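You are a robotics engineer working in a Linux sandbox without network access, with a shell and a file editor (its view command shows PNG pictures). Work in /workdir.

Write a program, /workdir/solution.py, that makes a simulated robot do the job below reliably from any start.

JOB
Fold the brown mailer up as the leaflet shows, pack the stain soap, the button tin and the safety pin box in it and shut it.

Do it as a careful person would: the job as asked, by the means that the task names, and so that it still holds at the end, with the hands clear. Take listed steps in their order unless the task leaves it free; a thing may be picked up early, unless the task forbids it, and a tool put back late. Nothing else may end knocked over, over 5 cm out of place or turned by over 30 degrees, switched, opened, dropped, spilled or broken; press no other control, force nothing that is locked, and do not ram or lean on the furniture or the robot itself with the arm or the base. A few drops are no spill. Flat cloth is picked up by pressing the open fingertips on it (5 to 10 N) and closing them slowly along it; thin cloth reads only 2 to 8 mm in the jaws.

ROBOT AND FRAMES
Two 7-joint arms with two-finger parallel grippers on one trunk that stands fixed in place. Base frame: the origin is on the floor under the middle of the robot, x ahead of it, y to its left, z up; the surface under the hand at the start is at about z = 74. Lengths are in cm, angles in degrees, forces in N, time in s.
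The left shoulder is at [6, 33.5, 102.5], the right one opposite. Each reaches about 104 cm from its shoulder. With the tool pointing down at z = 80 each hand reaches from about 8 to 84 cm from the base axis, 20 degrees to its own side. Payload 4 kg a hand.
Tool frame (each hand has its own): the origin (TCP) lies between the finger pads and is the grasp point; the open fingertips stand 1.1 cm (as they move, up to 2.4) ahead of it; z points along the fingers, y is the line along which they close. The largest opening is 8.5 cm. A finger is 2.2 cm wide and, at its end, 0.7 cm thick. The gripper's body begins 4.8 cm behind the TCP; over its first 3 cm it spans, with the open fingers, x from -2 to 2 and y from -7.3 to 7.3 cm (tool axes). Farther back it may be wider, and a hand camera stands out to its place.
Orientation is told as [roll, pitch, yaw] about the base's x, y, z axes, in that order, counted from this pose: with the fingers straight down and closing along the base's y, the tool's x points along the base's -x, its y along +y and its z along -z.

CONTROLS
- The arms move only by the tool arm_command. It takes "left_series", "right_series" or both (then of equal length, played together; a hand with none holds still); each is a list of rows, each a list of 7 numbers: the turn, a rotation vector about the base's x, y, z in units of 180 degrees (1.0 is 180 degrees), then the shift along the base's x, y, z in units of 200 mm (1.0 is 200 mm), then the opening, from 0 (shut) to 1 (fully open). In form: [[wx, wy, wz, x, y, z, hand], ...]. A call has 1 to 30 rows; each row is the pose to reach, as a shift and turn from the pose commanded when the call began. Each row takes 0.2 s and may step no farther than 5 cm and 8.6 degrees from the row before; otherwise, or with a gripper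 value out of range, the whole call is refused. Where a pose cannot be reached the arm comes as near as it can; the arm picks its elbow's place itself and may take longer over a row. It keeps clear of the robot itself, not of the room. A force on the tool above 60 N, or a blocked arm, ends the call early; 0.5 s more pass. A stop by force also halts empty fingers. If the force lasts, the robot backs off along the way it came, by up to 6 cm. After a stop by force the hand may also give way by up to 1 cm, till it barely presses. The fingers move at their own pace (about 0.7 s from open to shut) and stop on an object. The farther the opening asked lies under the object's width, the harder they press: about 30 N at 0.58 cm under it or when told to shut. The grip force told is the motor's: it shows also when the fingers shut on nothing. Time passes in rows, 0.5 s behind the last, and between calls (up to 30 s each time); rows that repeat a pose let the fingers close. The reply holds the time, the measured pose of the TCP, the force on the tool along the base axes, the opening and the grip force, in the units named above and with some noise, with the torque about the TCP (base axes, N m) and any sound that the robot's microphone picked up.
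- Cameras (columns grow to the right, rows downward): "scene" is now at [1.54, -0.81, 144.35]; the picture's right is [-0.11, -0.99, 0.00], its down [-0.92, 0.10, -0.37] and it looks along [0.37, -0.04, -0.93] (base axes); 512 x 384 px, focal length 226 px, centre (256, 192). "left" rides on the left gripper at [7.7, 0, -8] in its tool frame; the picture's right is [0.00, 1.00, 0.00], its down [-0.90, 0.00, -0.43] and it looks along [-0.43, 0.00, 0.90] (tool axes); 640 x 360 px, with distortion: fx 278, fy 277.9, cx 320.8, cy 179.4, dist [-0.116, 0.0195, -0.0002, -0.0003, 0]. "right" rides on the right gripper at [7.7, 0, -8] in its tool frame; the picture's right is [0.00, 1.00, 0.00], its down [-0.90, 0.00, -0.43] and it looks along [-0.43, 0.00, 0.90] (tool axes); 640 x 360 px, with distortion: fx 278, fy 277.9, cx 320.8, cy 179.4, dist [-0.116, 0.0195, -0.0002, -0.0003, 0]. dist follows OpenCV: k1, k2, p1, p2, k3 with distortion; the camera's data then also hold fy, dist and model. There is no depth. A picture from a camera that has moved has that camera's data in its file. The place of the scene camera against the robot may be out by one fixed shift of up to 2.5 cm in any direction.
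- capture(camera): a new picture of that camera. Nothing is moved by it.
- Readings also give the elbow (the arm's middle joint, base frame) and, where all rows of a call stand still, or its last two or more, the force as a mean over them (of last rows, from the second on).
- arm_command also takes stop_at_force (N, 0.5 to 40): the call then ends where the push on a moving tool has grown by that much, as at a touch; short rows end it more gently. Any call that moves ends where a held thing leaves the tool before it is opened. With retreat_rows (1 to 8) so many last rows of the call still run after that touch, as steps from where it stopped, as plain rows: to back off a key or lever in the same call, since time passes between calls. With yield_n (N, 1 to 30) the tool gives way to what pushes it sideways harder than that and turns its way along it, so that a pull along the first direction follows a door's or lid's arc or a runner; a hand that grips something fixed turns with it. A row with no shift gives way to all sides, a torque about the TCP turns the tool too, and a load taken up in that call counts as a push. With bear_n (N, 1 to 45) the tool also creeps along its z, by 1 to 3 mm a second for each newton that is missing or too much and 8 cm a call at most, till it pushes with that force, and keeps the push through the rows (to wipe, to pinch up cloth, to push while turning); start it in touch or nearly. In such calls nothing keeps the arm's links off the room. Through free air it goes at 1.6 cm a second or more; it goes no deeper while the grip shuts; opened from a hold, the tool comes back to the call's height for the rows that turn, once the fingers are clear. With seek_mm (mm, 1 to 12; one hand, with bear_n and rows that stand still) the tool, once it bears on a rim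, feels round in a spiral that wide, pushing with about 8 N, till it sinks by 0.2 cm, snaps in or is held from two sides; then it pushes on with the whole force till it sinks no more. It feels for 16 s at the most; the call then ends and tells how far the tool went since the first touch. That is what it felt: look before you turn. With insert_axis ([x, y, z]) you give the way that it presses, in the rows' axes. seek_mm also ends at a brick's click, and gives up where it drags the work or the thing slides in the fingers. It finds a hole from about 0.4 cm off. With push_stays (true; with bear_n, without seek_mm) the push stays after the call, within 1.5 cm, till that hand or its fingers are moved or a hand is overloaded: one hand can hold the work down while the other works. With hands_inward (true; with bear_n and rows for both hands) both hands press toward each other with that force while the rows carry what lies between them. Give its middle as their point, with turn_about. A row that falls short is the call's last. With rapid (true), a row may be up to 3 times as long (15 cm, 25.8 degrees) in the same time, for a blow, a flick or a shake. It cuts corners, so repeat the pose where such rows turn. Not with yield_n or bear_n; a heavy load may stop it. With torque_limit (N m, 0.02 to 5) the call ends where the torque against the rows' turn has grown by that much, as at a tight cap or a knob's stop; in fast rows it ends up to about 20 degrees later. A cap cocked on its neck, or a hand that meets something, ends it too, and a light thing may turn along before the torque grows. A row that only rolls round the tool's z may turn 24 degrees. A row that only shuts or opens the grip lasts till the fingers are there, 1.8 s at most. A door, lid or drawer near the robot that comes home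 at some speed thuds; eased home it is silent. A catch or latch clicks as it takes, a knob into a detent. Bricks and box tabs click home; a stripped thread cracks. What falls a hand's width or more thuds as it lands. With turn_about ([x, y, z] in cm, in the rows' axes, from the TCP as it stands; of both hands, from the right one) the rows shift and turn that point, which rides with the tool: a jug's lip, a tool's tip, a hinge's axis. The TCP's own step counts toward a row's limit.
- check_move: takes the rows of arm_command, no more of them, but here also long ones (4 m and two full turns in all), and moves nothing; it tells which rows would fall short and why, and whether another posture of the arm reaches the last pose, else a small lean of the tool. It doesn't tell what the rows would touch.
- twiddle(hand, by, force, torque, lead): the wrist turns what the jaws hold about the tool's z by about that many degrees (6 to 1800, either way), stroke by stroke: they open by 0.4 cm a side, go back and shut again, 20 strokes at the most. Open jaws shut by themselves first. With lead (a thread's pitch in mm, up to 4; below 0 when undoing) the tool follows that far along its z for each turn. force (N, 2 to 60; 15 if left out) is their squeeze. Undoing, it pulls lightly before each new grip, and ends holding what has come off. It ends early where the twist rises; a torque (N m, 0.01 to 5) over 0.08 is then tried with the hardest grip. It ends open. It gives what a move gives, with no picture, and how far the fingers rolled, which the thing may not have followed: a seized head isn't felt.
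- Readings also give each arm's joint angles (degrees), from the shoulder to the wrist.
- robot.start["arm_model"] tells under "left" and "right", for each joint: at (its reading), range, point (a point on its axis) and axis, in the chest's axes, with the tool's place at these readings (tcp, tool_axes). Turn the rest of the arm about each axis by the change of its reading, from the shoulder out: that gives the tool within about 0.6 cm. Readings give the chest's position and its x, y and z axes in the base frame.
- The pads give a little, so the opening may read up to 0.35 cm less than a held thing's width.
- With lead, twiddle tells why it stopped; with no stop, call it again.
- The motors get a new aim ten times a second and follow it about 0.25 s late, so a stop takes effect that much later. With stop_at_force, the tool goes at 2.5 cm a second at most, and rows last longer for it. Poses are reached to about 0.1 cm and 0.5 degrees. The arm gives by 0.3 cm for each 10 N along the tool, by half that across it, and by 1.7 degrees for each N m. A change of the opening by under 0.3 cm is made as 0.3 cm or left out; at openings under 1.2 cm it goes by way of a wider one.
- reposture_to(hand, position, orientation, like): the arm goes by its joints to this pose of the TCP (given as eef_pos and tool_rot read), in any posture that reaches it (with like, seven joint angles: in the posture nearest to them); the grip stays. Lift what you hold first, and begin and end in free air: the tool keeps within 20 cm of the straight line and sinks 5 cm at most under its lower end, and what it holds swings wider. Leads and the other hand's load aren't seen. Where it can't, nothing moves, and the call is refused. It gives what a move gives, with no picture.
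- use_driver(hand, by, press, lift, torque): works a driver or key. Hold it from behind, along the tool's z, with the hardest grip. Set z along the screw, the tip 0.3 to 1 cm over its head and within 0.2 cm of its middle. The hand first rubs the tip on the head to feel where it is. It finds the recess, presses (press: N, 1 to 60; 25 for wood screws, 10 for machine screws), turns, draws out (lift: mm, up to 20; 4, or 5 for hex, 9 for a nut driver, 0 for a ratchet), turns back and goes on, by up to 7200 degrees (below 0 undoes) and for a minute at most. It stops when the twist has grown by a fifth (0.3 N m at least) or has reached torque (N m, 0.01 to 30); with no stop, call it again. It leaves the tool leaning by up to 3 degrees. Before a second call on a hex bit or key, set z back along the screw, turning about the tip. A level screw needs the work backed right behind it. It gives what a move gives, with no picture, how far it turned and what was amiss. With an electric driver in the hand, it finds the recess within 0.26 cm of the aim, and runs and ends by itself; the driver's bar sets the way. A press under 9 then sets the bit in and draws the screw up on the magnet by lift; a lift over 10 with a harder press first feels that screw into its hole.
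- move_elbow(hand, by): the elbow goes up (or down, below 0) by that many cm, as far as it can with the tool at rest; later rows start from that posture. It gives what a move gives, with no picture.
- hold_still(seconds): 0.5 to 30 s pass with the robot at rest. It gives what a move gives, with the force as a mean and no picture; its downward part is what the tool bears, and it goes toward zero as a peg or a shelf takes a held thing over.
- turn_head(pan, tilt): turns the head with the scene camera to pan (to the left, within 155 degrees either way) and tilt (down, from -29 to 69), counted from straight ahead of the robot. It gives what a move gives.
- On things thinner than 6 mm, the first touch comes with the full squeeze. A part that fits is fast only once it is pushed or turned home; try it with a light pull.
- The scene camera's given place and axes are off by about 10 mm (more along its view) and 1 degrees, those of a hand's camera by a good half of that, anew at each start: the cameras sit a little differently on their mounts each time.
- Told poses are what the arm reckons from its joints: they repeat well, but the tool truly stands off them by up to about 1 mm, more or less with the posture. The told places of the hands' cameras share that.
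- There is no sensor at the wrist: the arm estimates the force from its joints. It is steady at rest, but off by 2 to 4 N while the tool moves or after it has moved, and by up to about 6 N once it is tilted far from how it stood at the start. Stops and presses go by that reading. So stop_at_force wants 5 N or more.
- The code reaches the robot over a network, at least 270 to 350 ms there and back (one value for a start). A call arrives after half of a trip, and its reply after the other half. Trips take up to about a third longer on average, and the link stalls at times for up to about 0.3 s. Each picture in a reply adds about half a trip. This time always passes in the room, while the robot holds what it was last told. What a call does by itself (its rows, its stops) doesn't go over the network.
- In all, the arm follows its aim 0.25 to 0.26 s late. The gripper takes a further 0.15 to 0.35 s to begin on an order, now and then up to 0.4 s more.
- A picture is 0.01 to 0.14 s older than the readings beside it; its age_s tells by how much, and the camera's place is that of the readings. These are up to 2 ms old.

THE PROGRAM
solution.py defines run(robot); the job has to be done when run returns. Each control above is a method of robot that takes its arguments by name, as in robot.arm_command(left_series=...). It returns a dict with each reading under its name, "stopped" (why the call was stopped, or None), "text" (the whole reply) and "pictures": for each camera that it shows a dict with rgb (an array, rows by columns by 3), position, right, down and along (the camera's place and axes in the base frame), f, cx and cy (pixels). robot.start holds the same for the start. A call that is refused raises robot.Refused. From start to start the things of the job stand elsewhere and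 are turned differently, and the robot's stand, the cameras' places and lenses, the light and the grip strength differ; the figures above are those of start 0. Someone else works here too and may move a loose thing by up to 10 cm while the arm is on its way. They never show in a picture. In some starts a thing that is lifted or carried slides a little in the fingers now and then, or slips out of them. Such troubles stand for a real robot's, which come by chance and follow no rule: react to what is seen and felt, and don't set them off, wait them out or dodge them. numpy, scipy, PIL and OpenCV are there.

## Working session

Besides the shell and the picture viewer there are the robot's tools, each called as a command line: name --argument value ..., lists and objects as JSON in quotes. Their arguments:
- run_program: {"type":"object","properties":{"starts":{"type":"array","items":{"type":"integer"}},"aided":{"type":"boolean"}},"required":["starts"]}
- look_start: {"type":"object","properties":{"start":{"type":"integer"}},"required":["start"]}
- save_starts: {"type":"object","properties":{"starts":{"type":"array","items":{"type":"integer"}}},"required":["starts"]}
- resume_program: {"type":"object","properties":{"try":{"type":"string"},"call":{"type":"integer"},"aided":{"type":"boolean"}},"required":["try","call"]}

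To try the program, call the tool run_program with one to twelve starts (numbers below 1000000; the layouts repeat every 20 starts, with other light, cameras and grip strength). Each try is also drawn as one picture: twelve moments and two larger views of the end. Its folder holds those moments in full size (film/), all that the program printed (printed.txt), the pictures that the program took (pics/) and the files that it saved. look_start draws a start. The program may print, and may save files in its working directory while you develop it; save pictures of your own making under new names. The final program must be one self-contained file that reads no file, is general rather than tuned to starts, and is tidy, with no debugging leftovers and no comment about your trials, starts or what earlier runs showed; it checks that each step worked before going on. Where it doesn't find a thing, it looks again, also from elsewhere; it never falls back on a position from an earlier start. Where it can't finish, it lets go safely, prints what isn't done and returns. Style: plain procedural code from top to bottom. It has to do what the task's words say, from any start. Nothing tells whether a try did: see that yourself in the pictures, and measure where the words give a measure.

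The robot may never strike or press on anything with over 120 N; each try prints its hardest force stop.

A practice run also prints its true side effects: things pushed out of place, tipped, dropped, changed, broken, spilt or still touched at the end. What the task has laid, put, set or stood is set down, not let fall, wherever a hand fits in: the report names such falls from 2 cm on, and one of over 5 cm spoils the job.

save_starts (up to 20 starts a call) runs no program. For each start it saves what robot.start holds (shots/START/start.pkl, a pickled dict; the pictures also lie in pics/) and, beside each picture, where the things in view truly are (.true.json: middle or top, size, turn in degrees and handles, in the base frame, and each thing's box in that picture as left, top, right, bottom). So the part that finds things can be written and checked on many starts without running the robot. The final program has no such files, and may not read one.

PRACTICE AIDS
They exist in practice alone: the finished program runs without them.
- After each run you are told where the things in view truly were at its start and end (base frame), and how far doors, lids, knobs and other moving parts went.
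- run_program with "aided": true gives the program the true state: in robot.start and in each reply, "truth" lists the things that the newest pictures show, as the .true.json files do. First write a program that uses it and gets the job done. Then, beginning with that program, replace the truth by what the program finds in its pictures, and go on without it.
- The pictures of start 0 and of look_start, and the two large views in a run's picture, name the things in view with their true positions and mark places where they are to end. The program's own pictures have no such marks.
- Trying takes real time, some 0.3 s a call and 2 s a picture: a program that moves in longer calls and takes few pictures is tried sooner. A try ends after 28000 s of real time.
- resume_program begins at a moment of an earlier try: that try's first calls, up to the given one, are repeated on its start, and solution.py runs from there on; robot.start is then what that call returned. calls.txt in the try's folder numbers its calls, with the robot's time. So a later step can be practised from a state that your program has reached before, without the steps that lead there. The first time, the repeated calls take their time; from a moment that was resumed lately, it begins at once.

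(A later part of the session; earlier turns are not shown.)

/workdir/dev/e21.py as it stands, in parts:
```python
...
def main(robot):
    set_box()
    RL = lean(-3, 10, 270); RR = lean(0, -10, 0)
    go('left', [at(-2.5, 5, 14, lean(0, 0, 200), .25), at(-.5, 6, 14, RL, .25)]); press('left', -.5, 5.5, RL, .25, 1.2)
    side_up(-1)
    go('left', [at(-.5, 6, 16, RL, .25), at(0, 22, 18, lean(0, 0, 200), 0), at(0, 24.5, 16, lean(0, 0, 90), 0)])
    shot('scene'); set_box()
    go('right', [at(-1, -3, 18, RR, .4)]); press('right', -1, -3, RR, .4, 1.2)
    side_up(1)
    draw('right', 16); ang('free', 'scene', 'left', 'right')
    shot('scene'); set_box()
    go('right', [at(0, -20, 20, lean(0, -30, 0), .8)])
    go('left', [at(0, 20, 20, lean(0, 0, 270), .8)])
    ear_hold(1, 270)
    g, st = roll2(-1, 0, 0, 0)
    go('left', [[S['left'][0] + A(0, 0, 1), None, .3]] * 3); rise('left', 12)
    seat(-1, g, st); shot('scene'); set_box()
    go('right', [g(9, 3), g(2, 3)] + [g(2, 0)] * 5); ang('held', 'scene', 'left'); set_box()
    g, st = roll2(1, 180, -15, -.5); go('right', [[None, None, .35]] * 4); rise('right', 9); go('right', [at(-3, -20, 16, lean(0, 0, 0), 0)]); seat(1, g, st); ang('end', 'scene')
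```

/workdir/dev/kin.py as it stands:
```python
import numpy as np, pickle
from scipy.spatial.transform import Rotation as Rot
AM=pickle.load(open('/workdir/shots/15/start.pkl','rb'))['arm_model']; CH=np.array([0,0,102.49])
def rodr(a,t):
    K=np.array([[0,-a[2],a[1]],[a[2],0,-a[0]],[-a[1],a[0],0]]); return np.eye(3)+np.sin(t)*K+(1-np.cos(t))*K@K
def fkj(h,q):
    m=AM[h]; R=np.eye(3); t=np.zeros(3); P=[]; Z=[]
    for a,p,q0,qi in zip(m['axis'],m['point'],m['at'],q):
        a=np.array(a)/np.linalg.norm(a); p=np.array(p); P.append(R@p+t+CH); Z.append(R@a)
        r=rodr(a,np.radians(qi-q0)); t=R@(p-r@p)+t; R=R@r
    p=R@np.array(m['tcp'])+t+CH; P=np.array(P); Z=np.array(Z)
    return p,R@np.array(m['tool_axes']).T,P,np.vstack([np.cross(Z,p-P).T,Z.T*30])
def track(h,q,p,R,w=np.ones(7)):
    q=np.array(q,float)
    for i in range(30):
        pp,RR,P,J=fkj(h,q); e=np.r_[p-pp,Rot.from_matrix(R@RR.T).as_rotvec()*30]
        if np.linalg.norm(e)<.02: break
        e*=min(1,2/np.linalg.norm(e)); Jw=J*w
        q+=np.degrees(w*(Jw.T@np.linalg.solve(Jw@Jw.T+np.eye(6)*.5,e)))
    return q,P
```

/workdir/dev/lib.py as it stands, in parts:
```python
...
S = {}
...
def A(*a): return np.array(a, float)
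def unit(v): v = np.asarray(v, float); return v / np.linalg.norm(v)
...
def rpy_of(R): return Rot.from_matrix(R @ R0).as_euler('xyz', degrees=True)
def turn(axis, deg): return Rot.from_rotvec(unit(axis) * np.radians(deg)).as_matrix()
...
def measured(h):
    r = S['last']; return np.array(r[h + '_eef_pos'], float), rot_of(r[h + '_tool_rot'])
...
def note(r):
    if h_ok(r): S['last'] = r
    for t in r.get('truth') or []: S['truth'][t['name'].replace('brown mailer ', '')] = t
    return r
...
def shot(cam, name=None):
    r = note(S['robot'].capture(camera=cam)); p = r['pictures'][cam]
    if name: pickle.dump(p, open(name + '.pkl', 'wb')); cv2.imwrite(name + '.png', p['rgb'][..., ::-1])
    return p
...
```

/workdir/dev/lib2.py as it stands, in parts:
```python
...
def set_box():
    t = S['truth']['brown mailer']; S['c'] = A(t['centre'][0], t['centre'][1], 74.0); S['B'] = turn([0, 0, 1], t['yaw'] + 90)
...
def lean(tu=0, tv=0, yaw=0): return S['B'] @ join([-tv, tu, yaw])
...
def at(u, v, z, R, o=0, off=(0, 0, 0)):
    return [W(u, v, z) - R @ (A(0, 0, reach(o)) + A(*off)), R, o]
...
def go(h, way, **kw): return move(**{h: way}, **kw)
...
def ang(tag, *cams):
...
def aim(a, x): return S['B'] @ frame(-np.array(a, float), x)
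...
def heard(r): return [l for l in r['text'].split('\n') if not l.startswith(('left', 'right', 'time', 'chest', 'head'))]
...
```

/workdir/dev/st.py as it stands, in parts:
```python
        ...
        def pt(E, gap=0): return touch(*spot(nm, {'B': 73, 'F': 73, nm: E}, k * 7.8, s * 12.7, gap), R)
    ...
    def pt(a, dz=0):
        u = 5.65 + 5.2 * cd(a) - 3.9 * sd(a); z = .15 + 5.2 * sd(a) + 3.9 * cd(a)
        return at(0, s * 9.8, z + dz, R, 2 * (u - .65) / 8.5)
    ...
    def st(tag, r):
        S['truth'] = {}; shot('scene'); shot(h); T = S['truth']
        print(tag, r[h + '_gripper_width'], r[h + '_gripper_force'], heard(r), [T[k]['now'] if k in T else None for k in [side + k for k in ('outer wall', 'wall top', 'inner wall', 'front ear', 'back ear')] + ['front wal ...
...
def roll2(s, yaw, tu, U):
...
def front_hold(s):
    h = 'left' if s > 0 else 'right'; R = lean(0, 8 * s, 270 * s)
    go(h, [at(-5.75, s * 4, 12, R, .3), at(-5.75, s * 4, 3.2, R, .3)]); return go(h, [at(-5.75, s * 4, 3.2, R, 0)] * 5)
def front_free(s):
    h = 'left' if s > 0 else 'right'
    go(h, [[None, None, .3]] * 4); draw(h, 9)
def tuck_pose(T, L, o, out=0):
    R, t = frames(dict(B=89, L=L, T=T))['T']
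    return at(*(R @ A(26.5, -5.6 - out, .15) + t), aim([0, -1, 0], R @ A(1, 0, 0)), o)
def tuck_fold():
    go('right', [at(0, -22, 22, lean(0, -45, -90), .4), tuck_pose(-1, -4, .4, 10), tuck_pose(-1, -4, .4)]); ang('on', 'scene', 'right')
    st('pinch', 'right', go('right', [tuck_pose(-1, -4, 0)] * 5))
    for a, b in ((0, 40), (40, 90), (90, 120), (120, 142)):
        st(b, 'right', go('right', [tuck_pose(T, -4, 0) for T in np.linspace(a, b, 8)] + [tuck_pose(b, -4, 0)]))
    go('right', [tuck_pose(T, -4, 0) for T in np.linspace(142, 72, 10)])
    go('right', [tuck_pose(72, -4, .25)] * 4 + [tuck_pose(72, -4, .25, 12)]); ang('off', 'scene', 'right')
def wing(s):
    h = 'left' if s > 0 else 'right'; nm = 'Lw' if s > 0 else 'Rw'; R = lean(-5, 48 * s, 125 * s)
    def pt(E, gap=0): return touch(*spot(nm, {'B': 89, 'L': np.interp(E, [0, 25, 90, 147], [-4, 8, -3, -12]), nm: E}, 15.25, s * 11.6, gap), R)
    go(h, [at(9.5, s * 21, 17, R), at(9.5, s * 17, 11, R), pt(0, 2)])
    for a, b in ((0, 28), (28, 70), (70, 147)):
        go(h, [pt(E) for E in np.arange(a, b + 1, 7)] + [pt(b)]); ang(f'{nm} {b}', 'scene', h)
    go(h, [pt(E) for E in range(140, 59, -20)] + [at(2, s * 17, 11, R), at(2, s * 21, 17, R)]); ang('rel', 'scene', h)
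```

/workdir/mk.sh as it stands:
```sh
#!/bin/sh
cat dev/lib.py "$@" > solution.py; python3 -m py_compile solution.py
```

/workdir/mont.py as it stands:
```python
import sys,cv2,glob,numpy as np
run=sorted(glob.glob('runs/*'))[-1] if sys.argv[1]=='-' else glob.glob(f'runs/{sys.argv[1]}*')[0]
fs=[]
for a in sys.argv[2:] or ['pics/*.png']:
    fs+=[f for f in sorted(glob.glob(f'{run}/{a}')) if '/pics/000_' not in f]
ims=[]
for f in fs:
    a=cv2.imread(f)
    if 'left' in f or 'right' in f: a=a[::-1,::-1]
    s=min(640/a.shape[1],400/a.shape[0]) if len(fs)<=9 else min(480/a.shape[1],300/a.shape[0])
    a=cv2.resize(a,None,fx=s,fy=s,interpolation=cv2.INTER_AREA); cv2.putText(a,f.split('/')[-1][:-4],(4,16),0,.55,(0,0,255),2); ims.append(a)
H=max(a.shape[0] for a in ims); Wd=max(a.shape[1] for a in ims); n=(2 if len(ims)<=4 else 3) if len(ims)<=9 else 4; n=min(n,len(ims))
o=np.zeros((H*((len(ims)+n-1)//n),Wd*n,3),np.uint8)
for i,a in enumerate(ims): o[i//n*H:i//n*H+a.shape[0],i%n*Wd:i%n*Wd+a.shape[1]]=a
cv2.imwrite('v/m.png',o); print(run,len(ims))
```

```bash
cd /workdir && cat >> dev/lib2.py <<'E'
from scipy.optimize import least_squares
def arm(h, q):
    m = S['robot'].start['arm_model'][h] if 'arm_model' in S['robot'].start else AM0[h]; R = np.eye(3); t = np.zeros(3); P = []
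    for a, p, d in zip(m['axis'], np.array(m['point']), np.array(q) - m['at']):
        P.append(R @ p + t); r = turn(a, d); t = R @ (p - r @ p) + t; R = R @ r
    c = A(*S['last']['chest position'])
    return R @ m['tcp'] + t + c, R @ np.array(m['tool_axes']).T, np.array(P) + c
def joints(h, p, R, swivel):
    s = 1 if h == 'left' else -1
    def res(q):
        pp, RR, P = arm(h, q); d = unit(P[5] - P[1]); up = unit(A(0, 0, 1) - d * d[2]); e = P[3] - P[1]
        return np.r_[pp - p, (RR - R).ravel() * 20, .1 * (np.degrees(np.arctan2(s * e @ np.cross(up, d), e @ up)) - swivel)]
    lo = A(-175, 0, -175, 2, -175, 0, -180); hi = A(175, 126, 175, 145, 175, 117, 180)
    return min((least_squares(res, A(0, 30, 0, 100, 0, 55, k), bounds=(lo, hi), x_scale=50, ftol=1e-4) for k in (-90, 90)), key=lambda r: r.cost).x
def posture(h, g, swivel=0):
    q = joints(h, g[0], g[1], swivel)
    r = note(S['robot'].reposture_to(hand=h, position=[float(x) for x in g[0]], orientation=[float(x) for x in rpy_of(g[1])], like=[float(x) for x in q]))
    S[h] = [g[0], g[1], S[h][2]]
    print('posture', h, q.round(), np.round(r[h + '_joint angles']), heard(r), np.linalg.norm(measured(h)[0] - g[0]).round(2))
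E
python3 - <<'E'
import pickle
am=pickle.load(open('/workdir/shots/15/start.pkl','rb'))['arm_model']
open('/workdir/dev/lib2.py','a').write('AM0 = '+repr(am)+'\n')
s=open('/workdir/dev/st.py').read()
s=s.replace("aim([0, -1, 0], R @ A(1, 0, 0)), o)","aim([0, -1, 0], R @ A(-1, 0, 0)), o)")
s=s.replace("go('right', [at(0, -22, 22, lean(0, -45, -90), .4), tuck_pose(-1, -4, .4, 10), tuck_pose(-1, -4, .4)])","posture('right', tuck_pose(-1, -4, .4, 12), 30); go('right', [tuck_pose(-1, -4, .4, 10), tuck_pose(-1, -4, .4)])")
open('/workdir/dev/st.py','w').write(s)
E
cat > /tmp/t.py <<'E'
exec(open('dev/kin.py').read()); exec(open('dev/lib.py').read()); exec(open('dev/lib2.py').read()); exec(open('dev/st.py').read())
import time
class Rb: start={}
S['robot']=Rb; S['last']={'chest position':[0,0,102.49]}
for y in (4,13,29):
  S['c']=A(43,y,74); S['B']=np.eye(3)
  for sw in (0,30,60):
    t=time.time(); g=tuck_pose(-1,-4,.4,12); q=joints('right',g[0],g[1],sw); out=[q.round()]
    for g in [tuck_pose(-1,-4,.4)]+[tuck_pose(T,-4,0) for T in range(0,145,7)]: q,P=track('right',q,*g[:2])
    print(y,sw,out[0],q.round(),P[3].round(),round(time.time()-t,2))
E
python3 /tmp/t.py
```

```text
4 0 [-17.  58.   1. 102. -74.  97. -24.] [ -8.  66.  -8. 109. -84.  83. 129.] [ 44. -39. 120.] 0.14
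4 30 [-38.  64. -32. 102. -58.  72. -35.] [-40.  88. -58. 108. -47.  37. 106.] [ 38. -60. 105.] 0.1
4 60 [-52.  79. -59. 101. -34.  53. -55.] [-47. 111. -84. 108.  23.  28.  44.] [ 32. -63.  88.] 0.13
13 0 [ -6.  57.   1. 106. -84.  93. -22.] [  12.   65.    3.  108. -101.   92.  128.] [ 44. -26. 120.] 0.12
13 30 [-27.  64. -32. 105. -70.  66. -28.] [-19.  77. -42. 107. -80.  49. 129.] [ 45. -47. 112.] 0.12
13 60 [-42.  79. -59. 105. -46.  43. -45.] [-34. 109. -81. 107.  12.  15.  54.] [ 39. -56.  89.] 0.12
29 0 [  15.   58.    1.  104. -104.   87.  -24.] [  43.   69.   21.   98. -129.   97.  112.] [ 35.  -7. 118.] 0.12
29 30 [ -7.  64. -32. 103. -91.  60. -20.] [  18.   69.  -17.   97. -111.   69.  127.] [ 43. -22. 118.] 0.13
29 60 [-20.  79. -59. 103. -73.  34. -25.] [ -5.  90. -61.  96. -90.  29. 138.] [ 48. -38. 103.] 0.12
```

```bash
cd /workdir && sed -i "s/posture('right', tuck_pose(-1, -4, .4, 12), 30)/posture('right', tuck_pose(-1, -4, .4, 12), 10)/" dev/st.py && python3 - <<'E'
s=open('/workdir/dev/st.py').read()
s=s.replace("""    go(h, [at(9.5, s * 21, 17, R), at(9.5, s * 17, 11, R), pt(0, 2)])
    for a, b in ((0, 28), (28, 70), (70, 147)):
        go(h, [pt(E) for E in np.arange(a, b + 1, 7)] + [pt(b)]); ang(f'{nm} {b}', 'scene', h)
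""","""    posture(h, at(9.5, s * 21, 17, R), 5)
    go(h, [at(9.5, s * 21, 17, R), at(9.5, s * 17, 11, R), pt(0, 2)])
    go(h, [pt(E) for E in np.arange(0, 148, 7)] + [pt(147)]); ang(f'{nm}', 'scene', h)
    for k in range(wait): S['robot'].hold_still(seconds=30)
""").replace("def wing(s):","def wing(s, wait=0):")
open('/workdir/dev/st.py','w').write(s)
E
cat > dev/e28.py <<'E'
def main(robot):
    shot('scene'); shot('left'); set_box()
    go('left', [at(-3, 8, 14, lean(0, 0, 270), .3)]); posture('left', at(-5, 8, 14, lean(0, 8, 270), .3), 0)
    front_hold(1); ang('held', 'scene')
    go('right', [at(0, -22, 22, lean(0, 0, 0), .4)])
    tuck_fold()
    wing(-1)
    front_free(1); go('left', [at(-3, 20, 18, lean(0, 0, 180), 0)])
    shot('scene'); shot('right'); set_box()
    go('right', [at(-5, -16, 16, lean(0, -8, -200), .3)]); posture('right', at(-5, -8, 14, lean(0, -8, 90), .3), 0)
    front_hold(-1); wing(1, 3); front_free(-1); ang('end', 'scene', 'left', 'right')
E
./mk.sh dev/lib2.py dev/st.py dev/e28.py
```

```text
(no output)
```

resume_program --try "047_start15" --call 243 --aided true

```text
start 15: the program ran to its end; ended at 477 s after 5 calls; force stops 1, the hardest at 73 N; side effects: kit box lid is still touched; kit box flap is still touched; picture: runs/051_start15/film.png
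truly, at the start (base frame, cm): brown mailer middle [37.6, 12.8, 74.1], turned -92.0 degrees; stain soap middle [50.4, -28.5, 75.7], turned -97.0 degrees; brown mailer inside top [38.0, 12.8, 74.3], turned -92.0 degrees; button tin middle [41.5, -26.8, 75.7], turned -101.0 degrees; safety pin box middle [58.7, -30.2, 75.7], turned -106.0 degrees; brown mailer back wall middle [46.4, 12.6, 74.1], turned to -0.0 degrees (shut 90.0, open 0.0); brown mailer right back ear middle [46.0, 1.1, 74.1], turned to 0.0 degrees (shut 90.0, open 0.0); brown mailer right outer wall middle [37.3, 0.3, 74.1], turned to -0.0 degrees (shut 90.0, open 0.0); brown mailer lid middle [55.1, 12.4, 74.1], turned to -0.0 degrees (shut 90.0, open 0.0); brown mailer right lid wing middle [54.8, 1.8, 74.1], turned to 0.0 degrees (shut 90.0, open 0.0); goods board middle [50.4, -28.5, 74.4], turned -101.0 degrees; brown mailer right wall top middle [37.2, -3.2, 74.1], turned to 0.0 degrees (shut 90.0, open 0.0); brown mailer right inner wall middle [37.1, -6.6, 74.1], turned to 0.0 degrees (shut 90.0, open 0.0); brown mailer left back ear middle [46.6, 24.1, 74.1], turned to 0.0 degrees (shut 90.0, open 0.0); brown mailer front wall middle [28.8, 13.1, 74.1], turned to 0.0 degrees (shut 90.0, open 0.0); brown mailer right front ear middle [28.6, 1.6, 74.1], turned to -0.0 degrees (shut 90.0, open 0.0)
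truly, at the end (base frame, cm): brown mailer middle [42.4, 19.8, 74.1], turned -90.0 degrees; stain soap middle [50.4, -28.5, 75.7], turned -97.0 degrees; button tin middle [41.5, -26.8, 75.7], turned -101.0 degrees; safety pin box middle [58.7, -30.2, 75.7], turned -106.0 degrees; brown mailer tuck flap middle [36.7, 19.8, 83.2], turned to -85.4 degrees (shut 90.0, open 0.0); brown mailer lid middle [42.4, 19.8, 80.4], turned to 88.8 degrees (shut 90.0, open 0.0); brown mailer front wall middle [36.7, 19.8, 77.3], turned to 90.2 degrees (shut 90.0, open 0.0); brown mailer right wall top middle [42.3, 10.8, 80.4], turned to 92.6 degrees (shut 90.0, open 0.0); brown mailer right lid wing middle [42.3, 9.6, 81.5], turned to -28.1 degrees (shut 90.0, open 0.0); brown mailer right inner wall middle [42.3, 11.2, 77.3], turned to 86.7 degrees (shut 90.0, open 0.0); brown mailer right outer wall middle [42.3, 10.4, 77.3], turned to 89.5 degrees (shut 90.0, open 0.0); brown mailer back wall middle [47.9, 19.8, 77.3], turned to 91.2 degrees (shut 90.0, open 0.0); brown mailer left wall top middle [42.4, 28.8, 80.4], turned to 95.0 degrees (shut 90.0, open 0.0); brown mailer left lid wing middle [42.4, 30.1, 81.5], turned to -25.6 degrees (shut 90.0, open 0.0); brown mailer left outer wall middle [42.4, 29.2, 77.3], turned to 89.5 degrees (shut 90.0, open 0.0); goods board middle [50.4, -28.5, 74.4], turned -101.0 degrees
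truly, parts that move: brown mailer back wall turns from 90 (shut) to 0 (open) degrees: -0 at the start, -0 to 91.2 on the way, 91.2 at the end; brown mailer right back ear turns from 90 (shut) to 0 (open) degrees: 0 at the start, 0 to 0 on the way, 0 at the end; brown mailer right outer wall turns from 90 (shut) to 0 (open) degrees: -0 at the start, -0 to 89.6 on the way, 89.5 at the end; brown mailer lid turns from 90 (shut) to 0 (open) degrees: -0 at the start, -4 to 88.8 on the way, 88.8 at the end; brown mailer right lid wing turns from 90 (shut) to 0 (open) degrees: 0 at the start, -28.1 to 0 on the way, -28.1 at the end; brown mailer right wall top turns from 90 (shut) to 0 (open) degrees: 0 at the start, 0 to 92.6 on the way, 92.6 at the end; brown mailer right inner wall turns from 90 (shut) to 0 (open) degrees: 0 at the start, 0 to 93.6 on the way, 86.7 at the end; brown mailer left back ear turns from 90 (shut) to 0 (open) degrees: 0 at the start, 0 to 89.5 on the way, 89.5 at the end
posture left [ 12.  15.   1. 121. -12.  44. -93.] [ 12.  14.   1. 121. -12.  44. -92.] [] 0.31
STOP stopped in row 5 (left hand): the force on the tool passed its limit at 73 N (the readings are from after the stop); the commanded pose is now the measured one
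```

View /workdir/runs/051_start15/film.png

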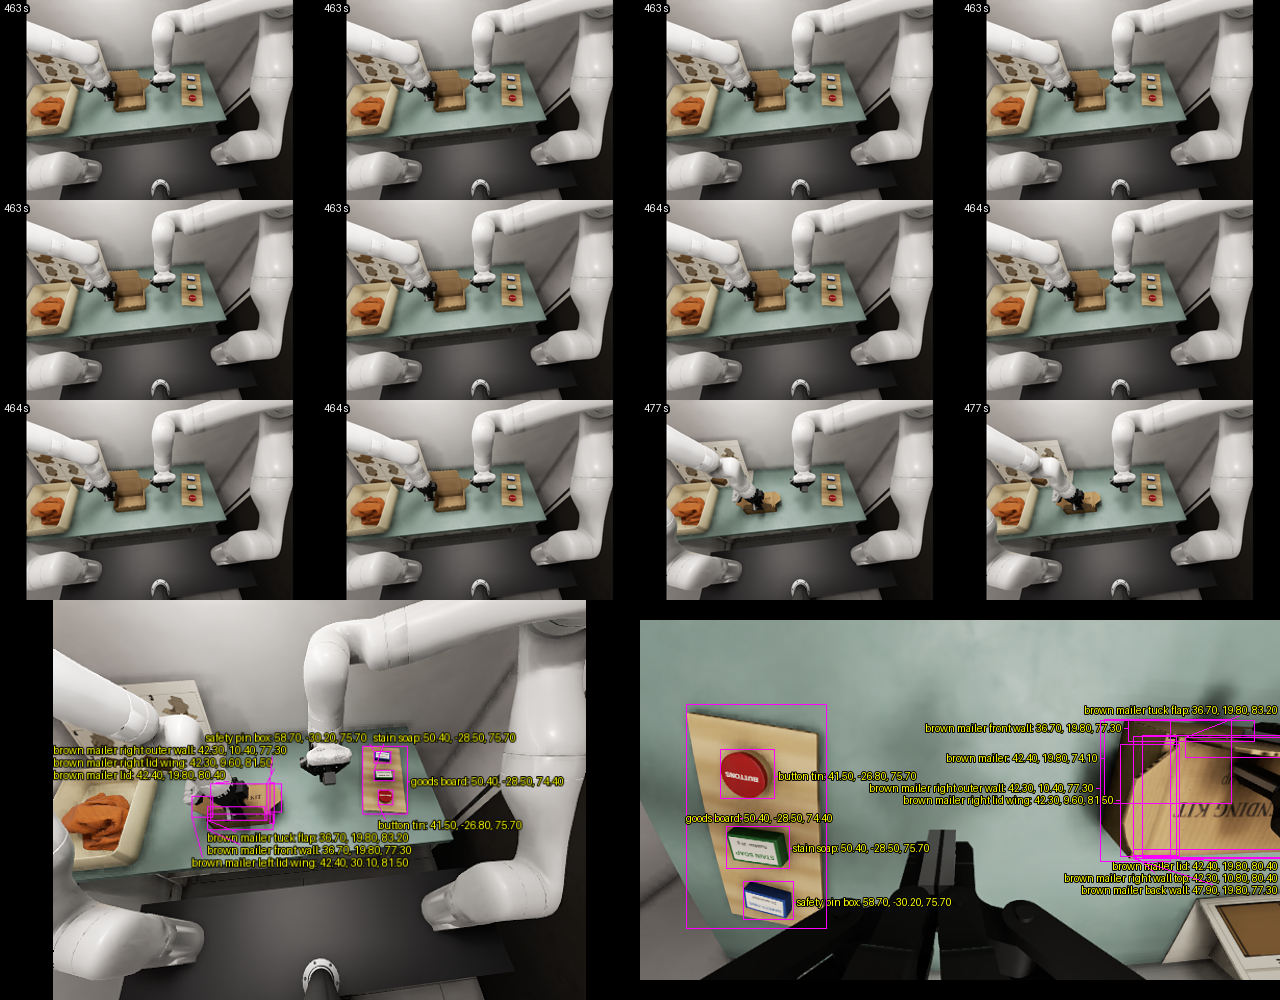

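```bash
cd /workdir && python3 - <<'E'
s=open('/workdir/dev/e28.py').read()
s=s.replace("go('left', [at(-3, 8, 14, lean(0, 0, 270), .3)]); posture('left', at(-5, 8, 14, lean(0, 8, 270), .3), 0)","go('left', [at(-3, 12, 18, lean(0, 0, 270), .3), at(-3, 18, 38, lean(0, 0, 270), .3)]); posture('left', at(-3, 18, 38, lean(0, 0, 270), .3), 0); go('left', [at(-6, 8, 16, lean(0, 8, 270), .3)])")
open('/workdir/dev/e28.py','w').write(s)
s=open('/workdir/dev/st.py').read()
s=s.replace("posture('right', tuck_pose(-1, -4, .4, 12), 10);","go('right', [tuck_pose(-1, -4, .4, 16)]); posture('right', tuck_pose(-1, -4, .4, 16), 10);")
s=s.replace("    posture(h, at(9.5, s * 21, 17, R), 5)\n","    go(h, [at(9.5, s * 23, 19, R)]); posture(h, at(9.5, s * 23, 19, R), 5)\n")
s=s.replace("def posture","def posture")
open('/workdir/dev/st.py','w').write(s)
s=open('/workdir/dev/lib2.py').read()
s=s.replace("    q = joints(h, g[0], g[1], swivel)\n","    q = joints(h, g[0], g[1], swivel); print('from', np.round(S['last'][h + '_joint angles']))\n")
open('/workdir/dev/lib2.py','w').write(s)
E
sed -i "s/go('right', \[at(-5, -16, 16, lean(0, -8, -200), .3)\]); posture('right', at(-5, -8, 14, lean(0, -8, 90), .3), 0)/go('right', [at(-5, -18, 18, lean(0, -8, -200), .3)]); posture('right', at(-5, -18, 18, lean(0, -8, -200), .3), 0)/" dev/e28.py && cat dev/e28.py && ./mk.sh dev/lib2.py dev/st.py dev/e28.py
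```

```text
def main(robot):
    shot('scene'); shot('left'); set_box()
    go('left', [at(-3, 12, 18, lean(0, 0, 270), .3), at(-3, 18, 38, lean(0, 0, 270), .3)]); posture('left', at(-3, 18, 38, lean(0, 0, 270), .3), 0); go('left', [at(-6, 8, 16, lean(0, 8, 270), .3)])
    front_hold(1); ang('held', 'scene')
    go('right', [at(0, -22, 22, lean(0, 0, 0), .4)])
    tuck_fold()
    wing(-1)
    front_free(1); go('left', [at(-3, 20, 18, lean(0, 0, 180), 0)])
    shot('scene'); shot('right'); set_box()
    go('right', [at(-5, -18, 18, lean(0, -8, -200), .3)]); posture('right', at(-5, -18, 18, lean(0, -8, -200), .3), 0)
    front_hold(-1); wing(1, 3); front_free(-1); ang('end', 'scene', 'left', 'right')
```

resume_program --try "047_start15" --call 243 --aided true

```text
start 15: the program ran to its end; ended at 468 s after 3 calls; force stops 0; side effects: none; picture: runs/052_start15/film.png
truly, at the start (base frame, cm): brown mailer middle [37.6, 12.8, 74.1], turned -92.0 degrees; stain soap middle [50.4, -28.5, 75.7], turned -97.0 degrees; brown mailer inside top [38.0, 12.8, 74.3], turned -92.0 degrees; button tin middle [41.5, -26.8, 75.7], turned -101.0 degrees; safety pin box middle [58.7, -30.2, 75.7], turned -106.0 degrees; brown mailer back wall middle [46.4, 12.6, 74.1], turned to -0.0 degrees (shut 90.0, open 0.0); brown mailer right back ear middle [46.0, 1.1, 74.1], turned to 0.0 degrees (shut 90.0, open 0.0); brown mailer right outer wall middle [37.3, 0.3, 74.1], turned to -0.0 degrees (shut 90.0, open 0.0); brown mailer lid middle [55.1, 12.4, 74.1], turned to -0.0 degrees (shut 90.0, open 0.0); brown mailer right lid wing middle [54.8, 1.8, 74.1], turned to 0.0 degrees (shut 90.0, open 0.0); goods board middle [50.4, -28.5, 74.4],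 turned -101.0 degrees; brown mailer right wall top middle [37.2, -3.2, 74.1], turned to 0.0 degrees (shut 90.0, open 0.0); brown mailer right inner wall middle [37.1, -6.6, 74.1], turned to 0.0 degrees (shut 90.0, open 0.0); brown mailer left back ear middle [46.6, 24.1, 74.1], turned to 0.0 degrees (shut 90.0, open 0.0); brown mailer front wall middle [28.8, 13.1, 74.1], turned to 0.0 degrees (shut 90.0, open 0.0); brown mailer right front ear middle [28.6, 1.6, 74.1], turned to -0.0 degrees (shut 90.0, open 0.0)
truly, at the end (base frame, cm): brown mailer middle [43.1, 13.8, 74.1], turned -90.0 degrees; stain soap middle [50.4, -28.5, 75.7], turned -97.0 degrees; brown mailer inside top [43.5, 13.8, 74.3], turned -90.0 degrees; button tin middle [41.5, -26.8, 75.7], turned -101.0 degrees; safety pin box middle [58.7, -30.2, 75.7], turned -106.0 degrees; brown mailer right lid wing middle [49.4, 3.3, 86.0], turned to 0.0 degrees (shut 90.0, open 0.0); brown mailer right wall top middle [43.1, 4.8, 80.5], turned to 85.7 degrees (shut 90.0, open 0.0); brown mailer right outer wall middle [43.1, 4.5, 77.3], turned to 89.6 degrees (shut 90.0, open 0.0); brown mailer right inner wall middle [43.1, 5.2, 77.4], turned to 93.6 degrees (shut 90.0, open 0.0); brown mailer tuck flap middle [50.1, 13.8, 94.2], turned to -1.0 degrees (shut 90.0, open 0.0); brown mailer lid middle [49.4, 13.8, 85.9], turned to -4.0 degrees (shut 90.0, open 0.0); brown mailer front wall middle [37.4, 13.8, 77.3], turned to 89.2 degrees (shut 90.0, open 0.0); brown mailer back wall middle [48.8, 13.8, 77.3], turned to 89.1 degrees (shut 90.0, open 0.0); brown mailer left lid wing middle [49.4, 24.3, 86.0], turned to -0.2 degrees (shut 90.0, open 0.0); goods board middle [50.4, -28.5, 74.4], turned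 -101.0 degrees; brown mailer left wall top middle [43.1, 22.8, 80.5], turned to 90.2 degrees (shut 90.0, open 0.0)
truly, parts that move: brown mailer back wall turns from 90 (shut) to 0 (open) degrees: -0 at the start, -0 to 89.1 on the way, 89.1 at the end; brown mailer right back ear turns from 90 (shut) to 0 (open) degrees: 0 at the start, 0 to 0 on the way, 0 at the end; brown mailer right outer wall turns from 90 (shut) to 0 (open) degrees: -0 at the start, -0 to 89.6 on the way, 89.6 at the end; brown mailer lid turns from 90 (shut) to 0 (open) degrees: -0 at the start, -4 to -0 on the way, -4 at the end; brown mailer right lid wing turns from 90 (shut) to 0 (open) degrees: 0 at the start, 0 to 0 on the way, 0 at the end; brown mailer right wall top turns from 90 (shut) to 0 (open) degrees: 0 at the start, 0 to 85.7 on the way, 85.7 at the end; brown mailer right inner wall turns from 90 (shut) to 0 (open) degrees: 0 at the start, 0 to 93.6 on the way, 93.6 at the end; brown mailer left back ear turns from 90 (shut) to 0 (open) degrees: 0 at the start, 0 to 89.5 on the way, 89.5 at the end
STOP stopped in row 9 (left hand): the arm was blocked (hand on something outside); the commanded pose is now the measured one
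```

```bash
cd /workdir && python3 mont.py 052 'film/1[01]*.png' 'pics/*.png'; cat runs/052_start15/calls.txt | tail -4
```

```text
runs/052_start15 5
243 463.4 s capture
244 464.0 s capture
245 464.5 s capture
246 467.6 s arm_command
```

View /workdir/v/m.png

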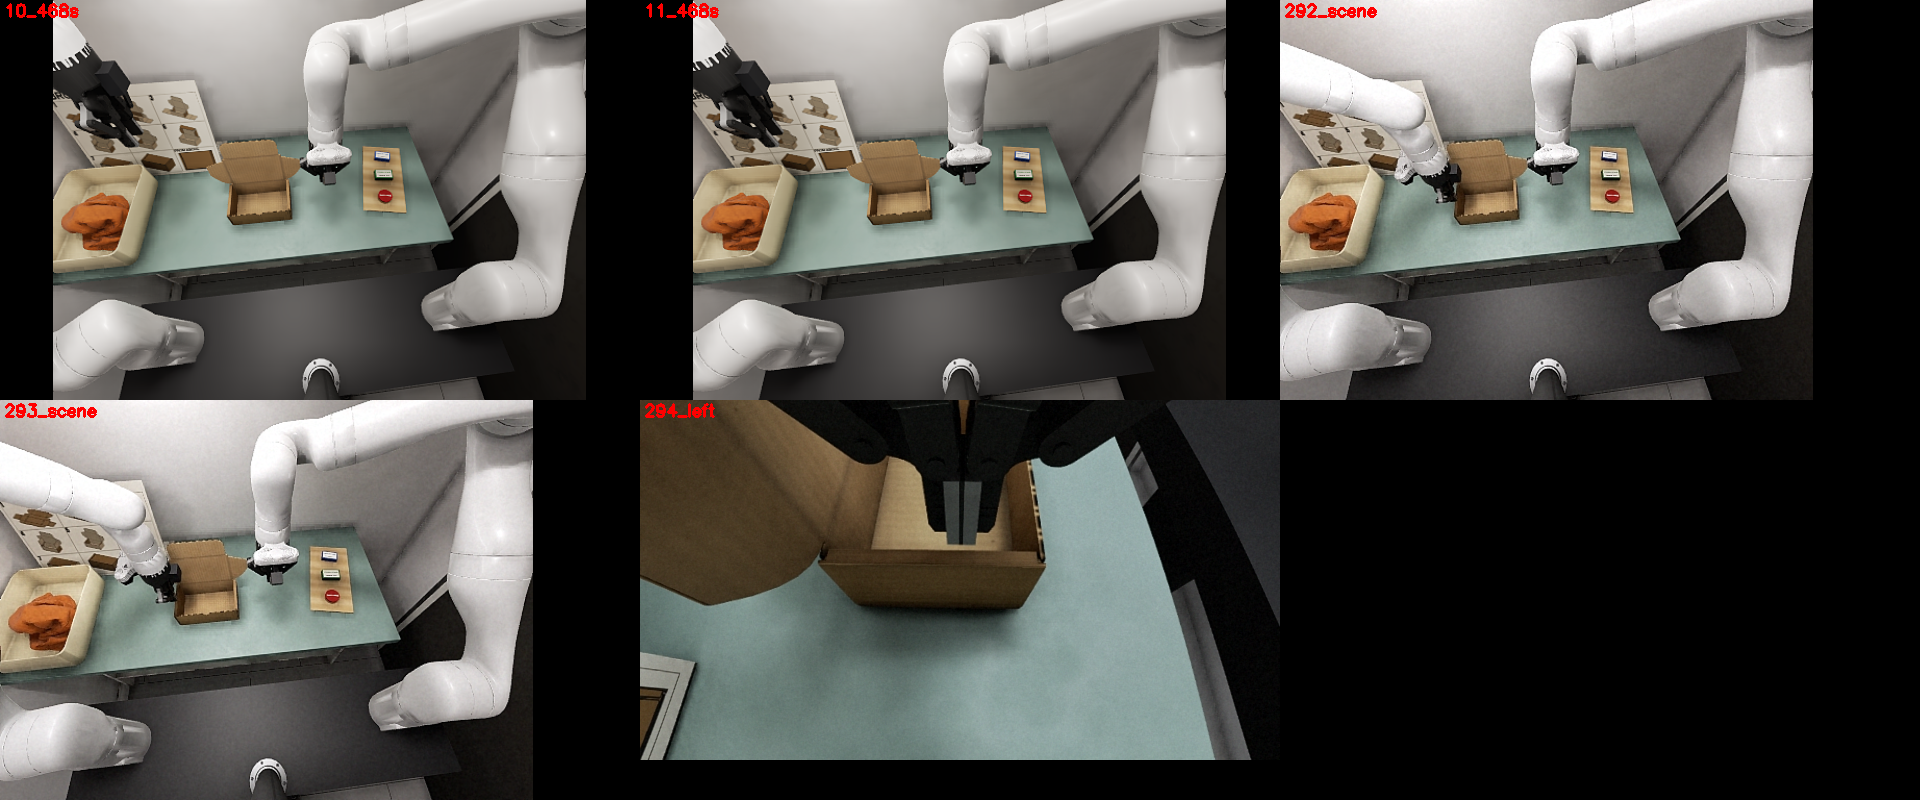

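```bash
cd /workdir && cat > dev/e26.py <<'E'
def main(robot):
    print(robot.start['text'])
    robot.turn_head(pan=35, tilt=5); shot('scene')
    robot.turn_head(pan=-10, tilt=5); shot('scene')
E
./mk.sh dev/lib2.py dev/st.py dev/e26.py
```

```text
(no output)
```

resume_program --try "052_start15" --call 246

```text
start 15: the program ran to its end; ended at 473 s after 4 calls; force stops 0; side effects: none; picture: runs/053_start15/film.png
truly, at the start (base frame, cm): brown mailer middle [37.6, 12.8, 74.1], turned -92.0 degrees; stain soap middle [50.4, -28.5, 75.7], turned -97.0 degrees; brown mailer inside top [38.0, 12.8, 74.3], turned -92.0 degrees; button tin middle [41.5, -26.8, 75.7], turned -101.0 degrees; safety pin box middle [58.7, -30.2, 75.7], turned -106.0 degrees; brown mailer back wall middle [46.4, 12.6, 74.1], turned to -0.0 degrees (shut 90.0, open 0.0); brown mailer right back ear middle [46.0, 1.1, 74.1], turned to 0.0 degrees (shut 90.0, open 0.0); brown mailer right outer wall middle [37.3, 0.3, 74.1], turned to -0.0 degrees (shut 90.0, open 0.0); brown mailer lid middle [55.1, 12.4, 74.1], turned to -0.0 degrees (shut 90.0, open 0.0); brown mailer right lid wing middle [54.8, 1.8, 74.1], turned to 0.0 degrees (shut 90.0, open 0.0); goods board middle [50.4, -28.5, 74.4], turned -101.0 degrees; brown mailer right wall top middle [37.2, -3.2, 74.1], turned to 0.0 degrees (shut 90.0, open 0.0); brown mailer right inner wall middle [37.1, -6.6, 74.1], turned to 0.0 degrees (shut 90.0, open 0.0); brown mailer left back ear middle [46.6, 24.1, 74.1], turned to 0.0 degrees (shut 90.0, open 0.0); brown mailer front wall middle [28.8, 13.1, 74.1], turned to 0.0 degrees (shut 90.0, open 0.0); brown mailer right front ear middle [28.6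, 1.6, 74.1], turned to -0.0 degrees (shut 90.0, open 0.0)
truly, at the end (base frame, cm): brown mailer middle [43.1, 13.8, 74.1], turned -90.0 degrees; stain soap middle [50.4, -28.5, 75.7], turned -97.0 degrees; brown mailer inside top [43.5, 13.8, 74.3], turned -90.0 degrees; button tin middle [41.5, -26.8, 75.7], turned -101.0 degrees; safety pin box middle [58.7, -30.2, 75.7], turned -106.0 degrees; brown mailer right lid wing middle [49.4, 3.3, 86.0], turned to 0.0 degrees (shut 90.0, open 0.0); brown mailer right wall top middle [43.1, 4.8, 80.5], turned to 85.7 degrees (shut 90.0, open 0.0); brown mailer right outer wall middle [43.1, 4.5, 77.3], turned to 89.6 degrees (shut 90.0, open 0.0); brown mailer right inner wall middle [43.1, 5.2, 77.4], turned to 93.6 degrees (shut 90.0, open 0.0); brown mailer tuck flap middle [50.1, 13.8, 94.2], turned to -1.0 degrees (shut 90.0, open 0.0); brown mailer lid middle [49.4, 13.8, 85.9], turned to -4.0 degrees (shut 90.0, open 0.0); brown mailer front wall middle [37.4, 13.8, 77.3], turned to 89.2 degrees (shut 90.0, open 0.0); brown mailer back wall middle [48.8, 13.8, 77.3], turned to 89.1 degrees (shut 90.0, open 0.0); brown mailer left lid wing middle [49.4, 24.3, 86.0], turned to -0.2 degrees (shut 90.0, open 0.0); goods board middle [50.4, -28.5, 74.4], turned -101.0 degrees; brown mailer left wall top middle [43.1, 22.8, 80.5], turned to 90.2 degrees (shut 90.0, open 0.0)
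truly, parts that move: brown mailer back wall turns from 90 (shut) to 0 (open) degrees: -0 at the start, -0 to 89.1 on the way, 89.1 at the end; brown mailer right back ear turns from 90 (shut) to 0 (open) degrees: 0 at the start, 0 to 0 on the way, 0 at the end; brown mailer right outer wall turns from 90 (shut) to 0 (open) degrees: -0 at the start, -0 to 89.6 on the way, 89.6 at the end; brown mailer lid turns from 90 (shut) to 0 (open) degrees: -0 at the start, -4 to -0 on the way, -4 at the end; brown mailer right lid wing turns from 90 (shut) to 0 (open) degrees: 0 at the start, 0 to 0 on the way, 0 at the end; brown mailer right wall top turns from 90 (shut) to 0 (open) degrees: 0 at the start, 0 to 85.7 on the way, 85.7 at the end; brown mailer right inner wall turns from 90 (shut) to 0 (open) degrees: 0 at the start, 0 to 93.6 on the way, 93.6 at the end; brown mailer left back ear turns from 90 (shut) to 0 (open) degrees: 0 at the start, 0 to 89.5 on the way, 89.5 at the end
time_s: 467.6
left_eef_pos: [39.74, 31.28, 112.86]
left_tool_rot: [0.2, 0.2, -90.0]
left_wrist_force: [0.4, -2.1, -0.6]
left_moment: [0.38, 0.11, 0.1]
left_gripper_width: 2.61
left_gripper_force: 0.2
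left_joint angles: [-36.8, 5.6, -44.1, 87.1, -175.9, -88.6, 82.7]
left_elbow: [8.52, 35.79, 144.41]
right_eef_pos: [40.1, -6.07, 92.38]
right_tool_rot: [0.0, 0.0, 0.0]
right_wrist_force: [0.1, -0.8, -2.8]
right_moment: [0.12, 0.14, -0.26]
right_gripper_width: 0.0
right_gripper_force: 25.5
right_joint angles: [-2.6, 43.1, -69.4, 98.0, 42.9, 70.1, 102.3]
right_elbow: [34.29, -35.2, 133.61]
left joints allow a turn about the tool's z of: [150.0, -250.0]
the left wrist leant on something, up to 22 N
chest position: [0.01, -0.01, 102.48]
chest axes: [[1.0, 0.0, 0.0], [0.0, 1.0, 0.0], [0.0, 0.0, 1.0]]
head pan, tilt: [-7.1, 58.3]
stops so far: 1
stopped in row 9 (left hand): the arm was blocked (hand on something outside); the commanded pose is now the measured one
```

```bash
cd /workdir && python3 mont.py - 'pics/*scene.png'; cat runs/053*/pics/*scene.json
```

```text
runs/053_start15 2
{"position": [5.17, 7.55, 156.82], "right": [0.573, -0.8196, 0.0001], "down": [-0.0721, -0.0506, -0.9961], "along": [0.8164, 0.5707, -0.0881], "f": 236.4, "cx": 256.0, "cy": 192.0, "age_s": 0.102}{"position": [7.35, -2.28, 156.82], "right": [-0.1731, -0.9849, 0.0], "down": [-0.0867, 0.0153, -0.9961], "along": [0.9811, -0.1724, -0.0881], "f": 236.4, "cx": 256.0, "cy": 192.0, "age_s": 0.106}
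```

View /workdir/v/m.png

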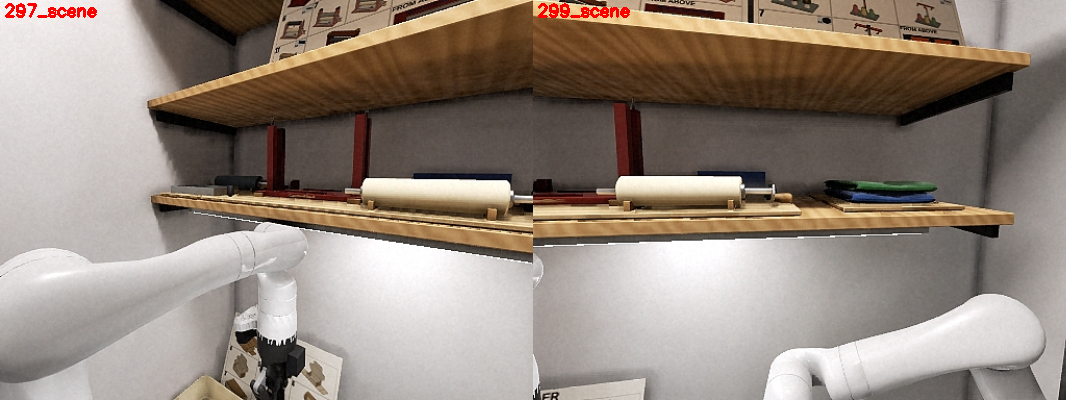

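```bash
cd /workdir && sed -i "s/at(-3, 18, 38/at(-8, 27, 28/g" dev/e28.py && ./mk.sh dev/lib2.py dev/st.py dev/e28.py
```

```text
(no output)
```

resume_program --try "047_start15" --call 243 --aided true

```text
start 15: the program crashed; ended at 468 s after 4 calls; force stops 0; side effects: none; picture: runs/054_start15/film.png
truly, at the start (base frame, cm): brown mailer middle [37.6, 12.8, 74.1], turned -92.0 degrees; stain soap middle [50.4, -28.5, 75.7], turned -97.0 degrees; brown mailer inside top [38.0, 12.8, 74.3], turned -92.0 degrees; button tin middle [41.5, -26.8, 75.7], turned -101.0 degrees; safety pin box middle [58.7, -30.2, 75.7], turned -106.0 degrees; brown mailer back wall middle [46.4, 12.6, 74.1], turned to -0.0 degrees (shut 90.0, open 0.0); brown mailer right back ear middle [46.0, 1.1, 74.1], turned to 0.0 degrees (shut 90.0, open 0.0); brown mailer right outer wall middle [37.3, 0.3, 74.1], turned to -0.0 degrees (shut 90.0, open 0.0); brown mailer lid middle [55.1, 12.4, 74.1], turned to -0.0 degrees (shut 90.0, open 0.0); brown mailer right lid wing middle [54.8, 1.8, 74.1], turned to 0.0 degrees (shut 90.0, open 0.0); goods board middle [50.4, -28.5, 74.4], turned -101.0 degrees; brown mailer right wall top middle [37.2, -3.2, 74.1], turned to 0.0 degrees (shut 90.0, open 0.0); brown mailer right inner wall middle [37.1, -6.6, 74.1], turned to 0.0 degrees (shut 90.0, open 0.0); brown mailer left back ear middle [46.6, 24.1, 74.1], turned to 0.0 degrees (shut 90.0, open 0.0); brown mailer front wall middle [28.8, 13.1, 74.1], turned to 0.0 degrees (shut 90.0, open 0.0); brown mailer right front ear middle [28.6, 1.6, 74.1], turned to -0.0 degrees (shut 90.0, open 0.0)
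truly, at the end (base frame, cm): brown mailer middle [43.1, 13.8, 74.1], turned -90.0 degrees; stain soap middle [50.4, -28.5, 75.7], turned -97.0 degrees; brown mailer inside top [43.5, 13.8, 74.3], turned -90.0 degrees; button tin middle [41.5, -26.8, 75.7], turned -101.0 degrees; safety pin box middle [58.7, -30.2, 75.7], turned -106.0 degrees; brown mailer right lid wing middle [49.4, 3.3, 86.0], turned to 0.0 degrees (shut 90.0, open 0.0); brown mailer right wall top middle [43.1, 4.8, 80.5], turned to 85.7 degrees (shut 90.0, open 0.0); brown mailer right outer wall middle [43.1, 4.5, 77.3], turned to 89.6 degrees (shut 90.0, open 0.0); brown mailer right inner wall middle [43.1, 5.2, 77.4], turned to 93.6 degrees (shut 90.0, open 0.0); brown mailer tuck flap middle [50.1, 13.8, 94.2], turned to -1.0 degrees (shut 90.0, open 0.0); brown mailer lid middle [49.4, 13.8, 85.9], turned to -4.0 degrees (shut 90.0, open 0.0); brown mailer front wall middle [37.4, 13.8, 77.3], turned to 89.2 degrees (shut 90.0, open 0.0); brown mailer back wall middle [48.8, 13.8, 77.3], turned to 89.1 degrees (shut 90.0, open 0.0); brown mailer left lid wing middle [49.4, 24.3, 86.0], turned to -0.2 degrees (shut 90.0, open 0.0); goods board middle [50.4, -28.5, 74.4], turned -101.0 degrees; brown mailer left wall top middle [43.1, 22.8, 80.5], turned to 90.2 degrees (shut 90.0, open 0.0)
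truly, parts that move: brown mailer back wall turns from 90 (shut) to 0 (open) degrees: -0 at the start, -0 to 89.1 on the way, 89.1 at the end; brown mailer right back ear turns from 90 (shut) to 0 (open) degrees: 0 at the start, 0 to 0 on the way, 0 at the end; brown mailer right outer wall turns from 90 (shut) to 0 (open) degrees: -0 at the start, -0 to 89.6 on the way, 89.6 at the end; brown mailer lid turns from 90 (shut) to 0 (open) degrees: -0 at the start, -4 to -0 on the way, -4 at the end; brown mailer right lid wing turns from 90 (shut) to 0 (open) degrees: 0 at the start, 0 to 0 on the way, 0 at the end; brown mailer right wall top turns from 90 (shut) to 0 (open) degrees: 0 at the start, 0 to 85.7 on the way, 85.7 at the end; brown mailer right inner wall turns from 90 (shut) to 0 (open) degrees: 0 at the start, 0 to 93.6 on the way, 93.6 at the end; brown mailer left back ear turns from 90 (shut) to 0 (open) degrees: 0 at the start, 0 to 89.5 on the way, 89.5 at the end
from [ -83.    5.  -72.  106. -175.  -73.  100.]
Traceback (most recent call last):
  File "solution.py", line 87, in run
    try: main(robot)
         ~~~~^^^^^^^
  File "solution.py", line 430, in main
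    go('left', [at(-3, 12, 18, lean(0, 0, 270), .3), at(-8, 27, 28, lean(0, 0, 270), .3)]); posture('left', at(-8, 27, 28, lean(0, 0, 270), .3), 0); go('left', [at(-6, 8, 16, lean(0, 8, 270), .3)])
                                                                                            ~~~~~~~^^^^^^^^^^^^^^^^^^^^^^^^^^^^^^^^^^^^^^^^^^^^^^^^
  File "solution.py", line 182, in posture
    r = note(S['robot'].reposture_to(hand=h, position=[float(x) for x in g[0]], orientation=[float(x) for x in rpy_of(g[1])], like=[float(x) for x in q]))
             ~~~~~~~~~~~~~~~~~~~~~~~^^^^^^^^^^^^^^^^^^^^^^^^^^^^^^^^^^^^^^^^^^^^^^^^^^^^^^^^^^^^^^^^^^^^^^^^^^^^^^^^^^^^^^^^^^^^^^^^^^^^^^^^^^^^^^^^^^^^^
Refused: it found no way there; nothing moved
```

```bash
cd /workdir && python3 - <<'E'
s=open('/workdir/dev/e21.py').read()
seat=s[:s.index('def main')]
open('/workdir/dev/st.py','a').write(seat)
m=s[s.index('def main'):]
m=m.replace("    g, st = roll2(1, 180","    go('left', [at(-2, 22, 22, lean(-10, 15, 180), .8)]); posture('left', S['left'], -25)\n    g, st = roll2(1, 180")
m=m.replace("def main(robot):\n","def main(robot):\n    S['q'] = 1\n")
m+="""    shot('scene'); shot('left'); set_box()
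    go('left', [at(-6, 8, 16, lean(0, 8, 270), .3)])
    front_hold(1); ang('held', 'scene')
    go('right', [at(0, -22, 22, lean(0, 0, 0), .4)])
    tuck_fold()
    wing(-1)
    front_free(1); go('left', [at(-3, 20, 18, lean(0, 0, 180), 0)])
    shot('scene'); shot('right'); set_box()
    go('right', [at(-5, -18, 18, lean(0, -8, -200), .3)])
    front_hold(-1); wing(1, 3); front_free(-1); ang('end', 'scene', 'left', 'right')
"""
open('/workdir/dev/e29.py','w').write(m)
E
./mk.sh dev/lib2.py dev/st.py dev/e29.py
```

```text
(no output)
```

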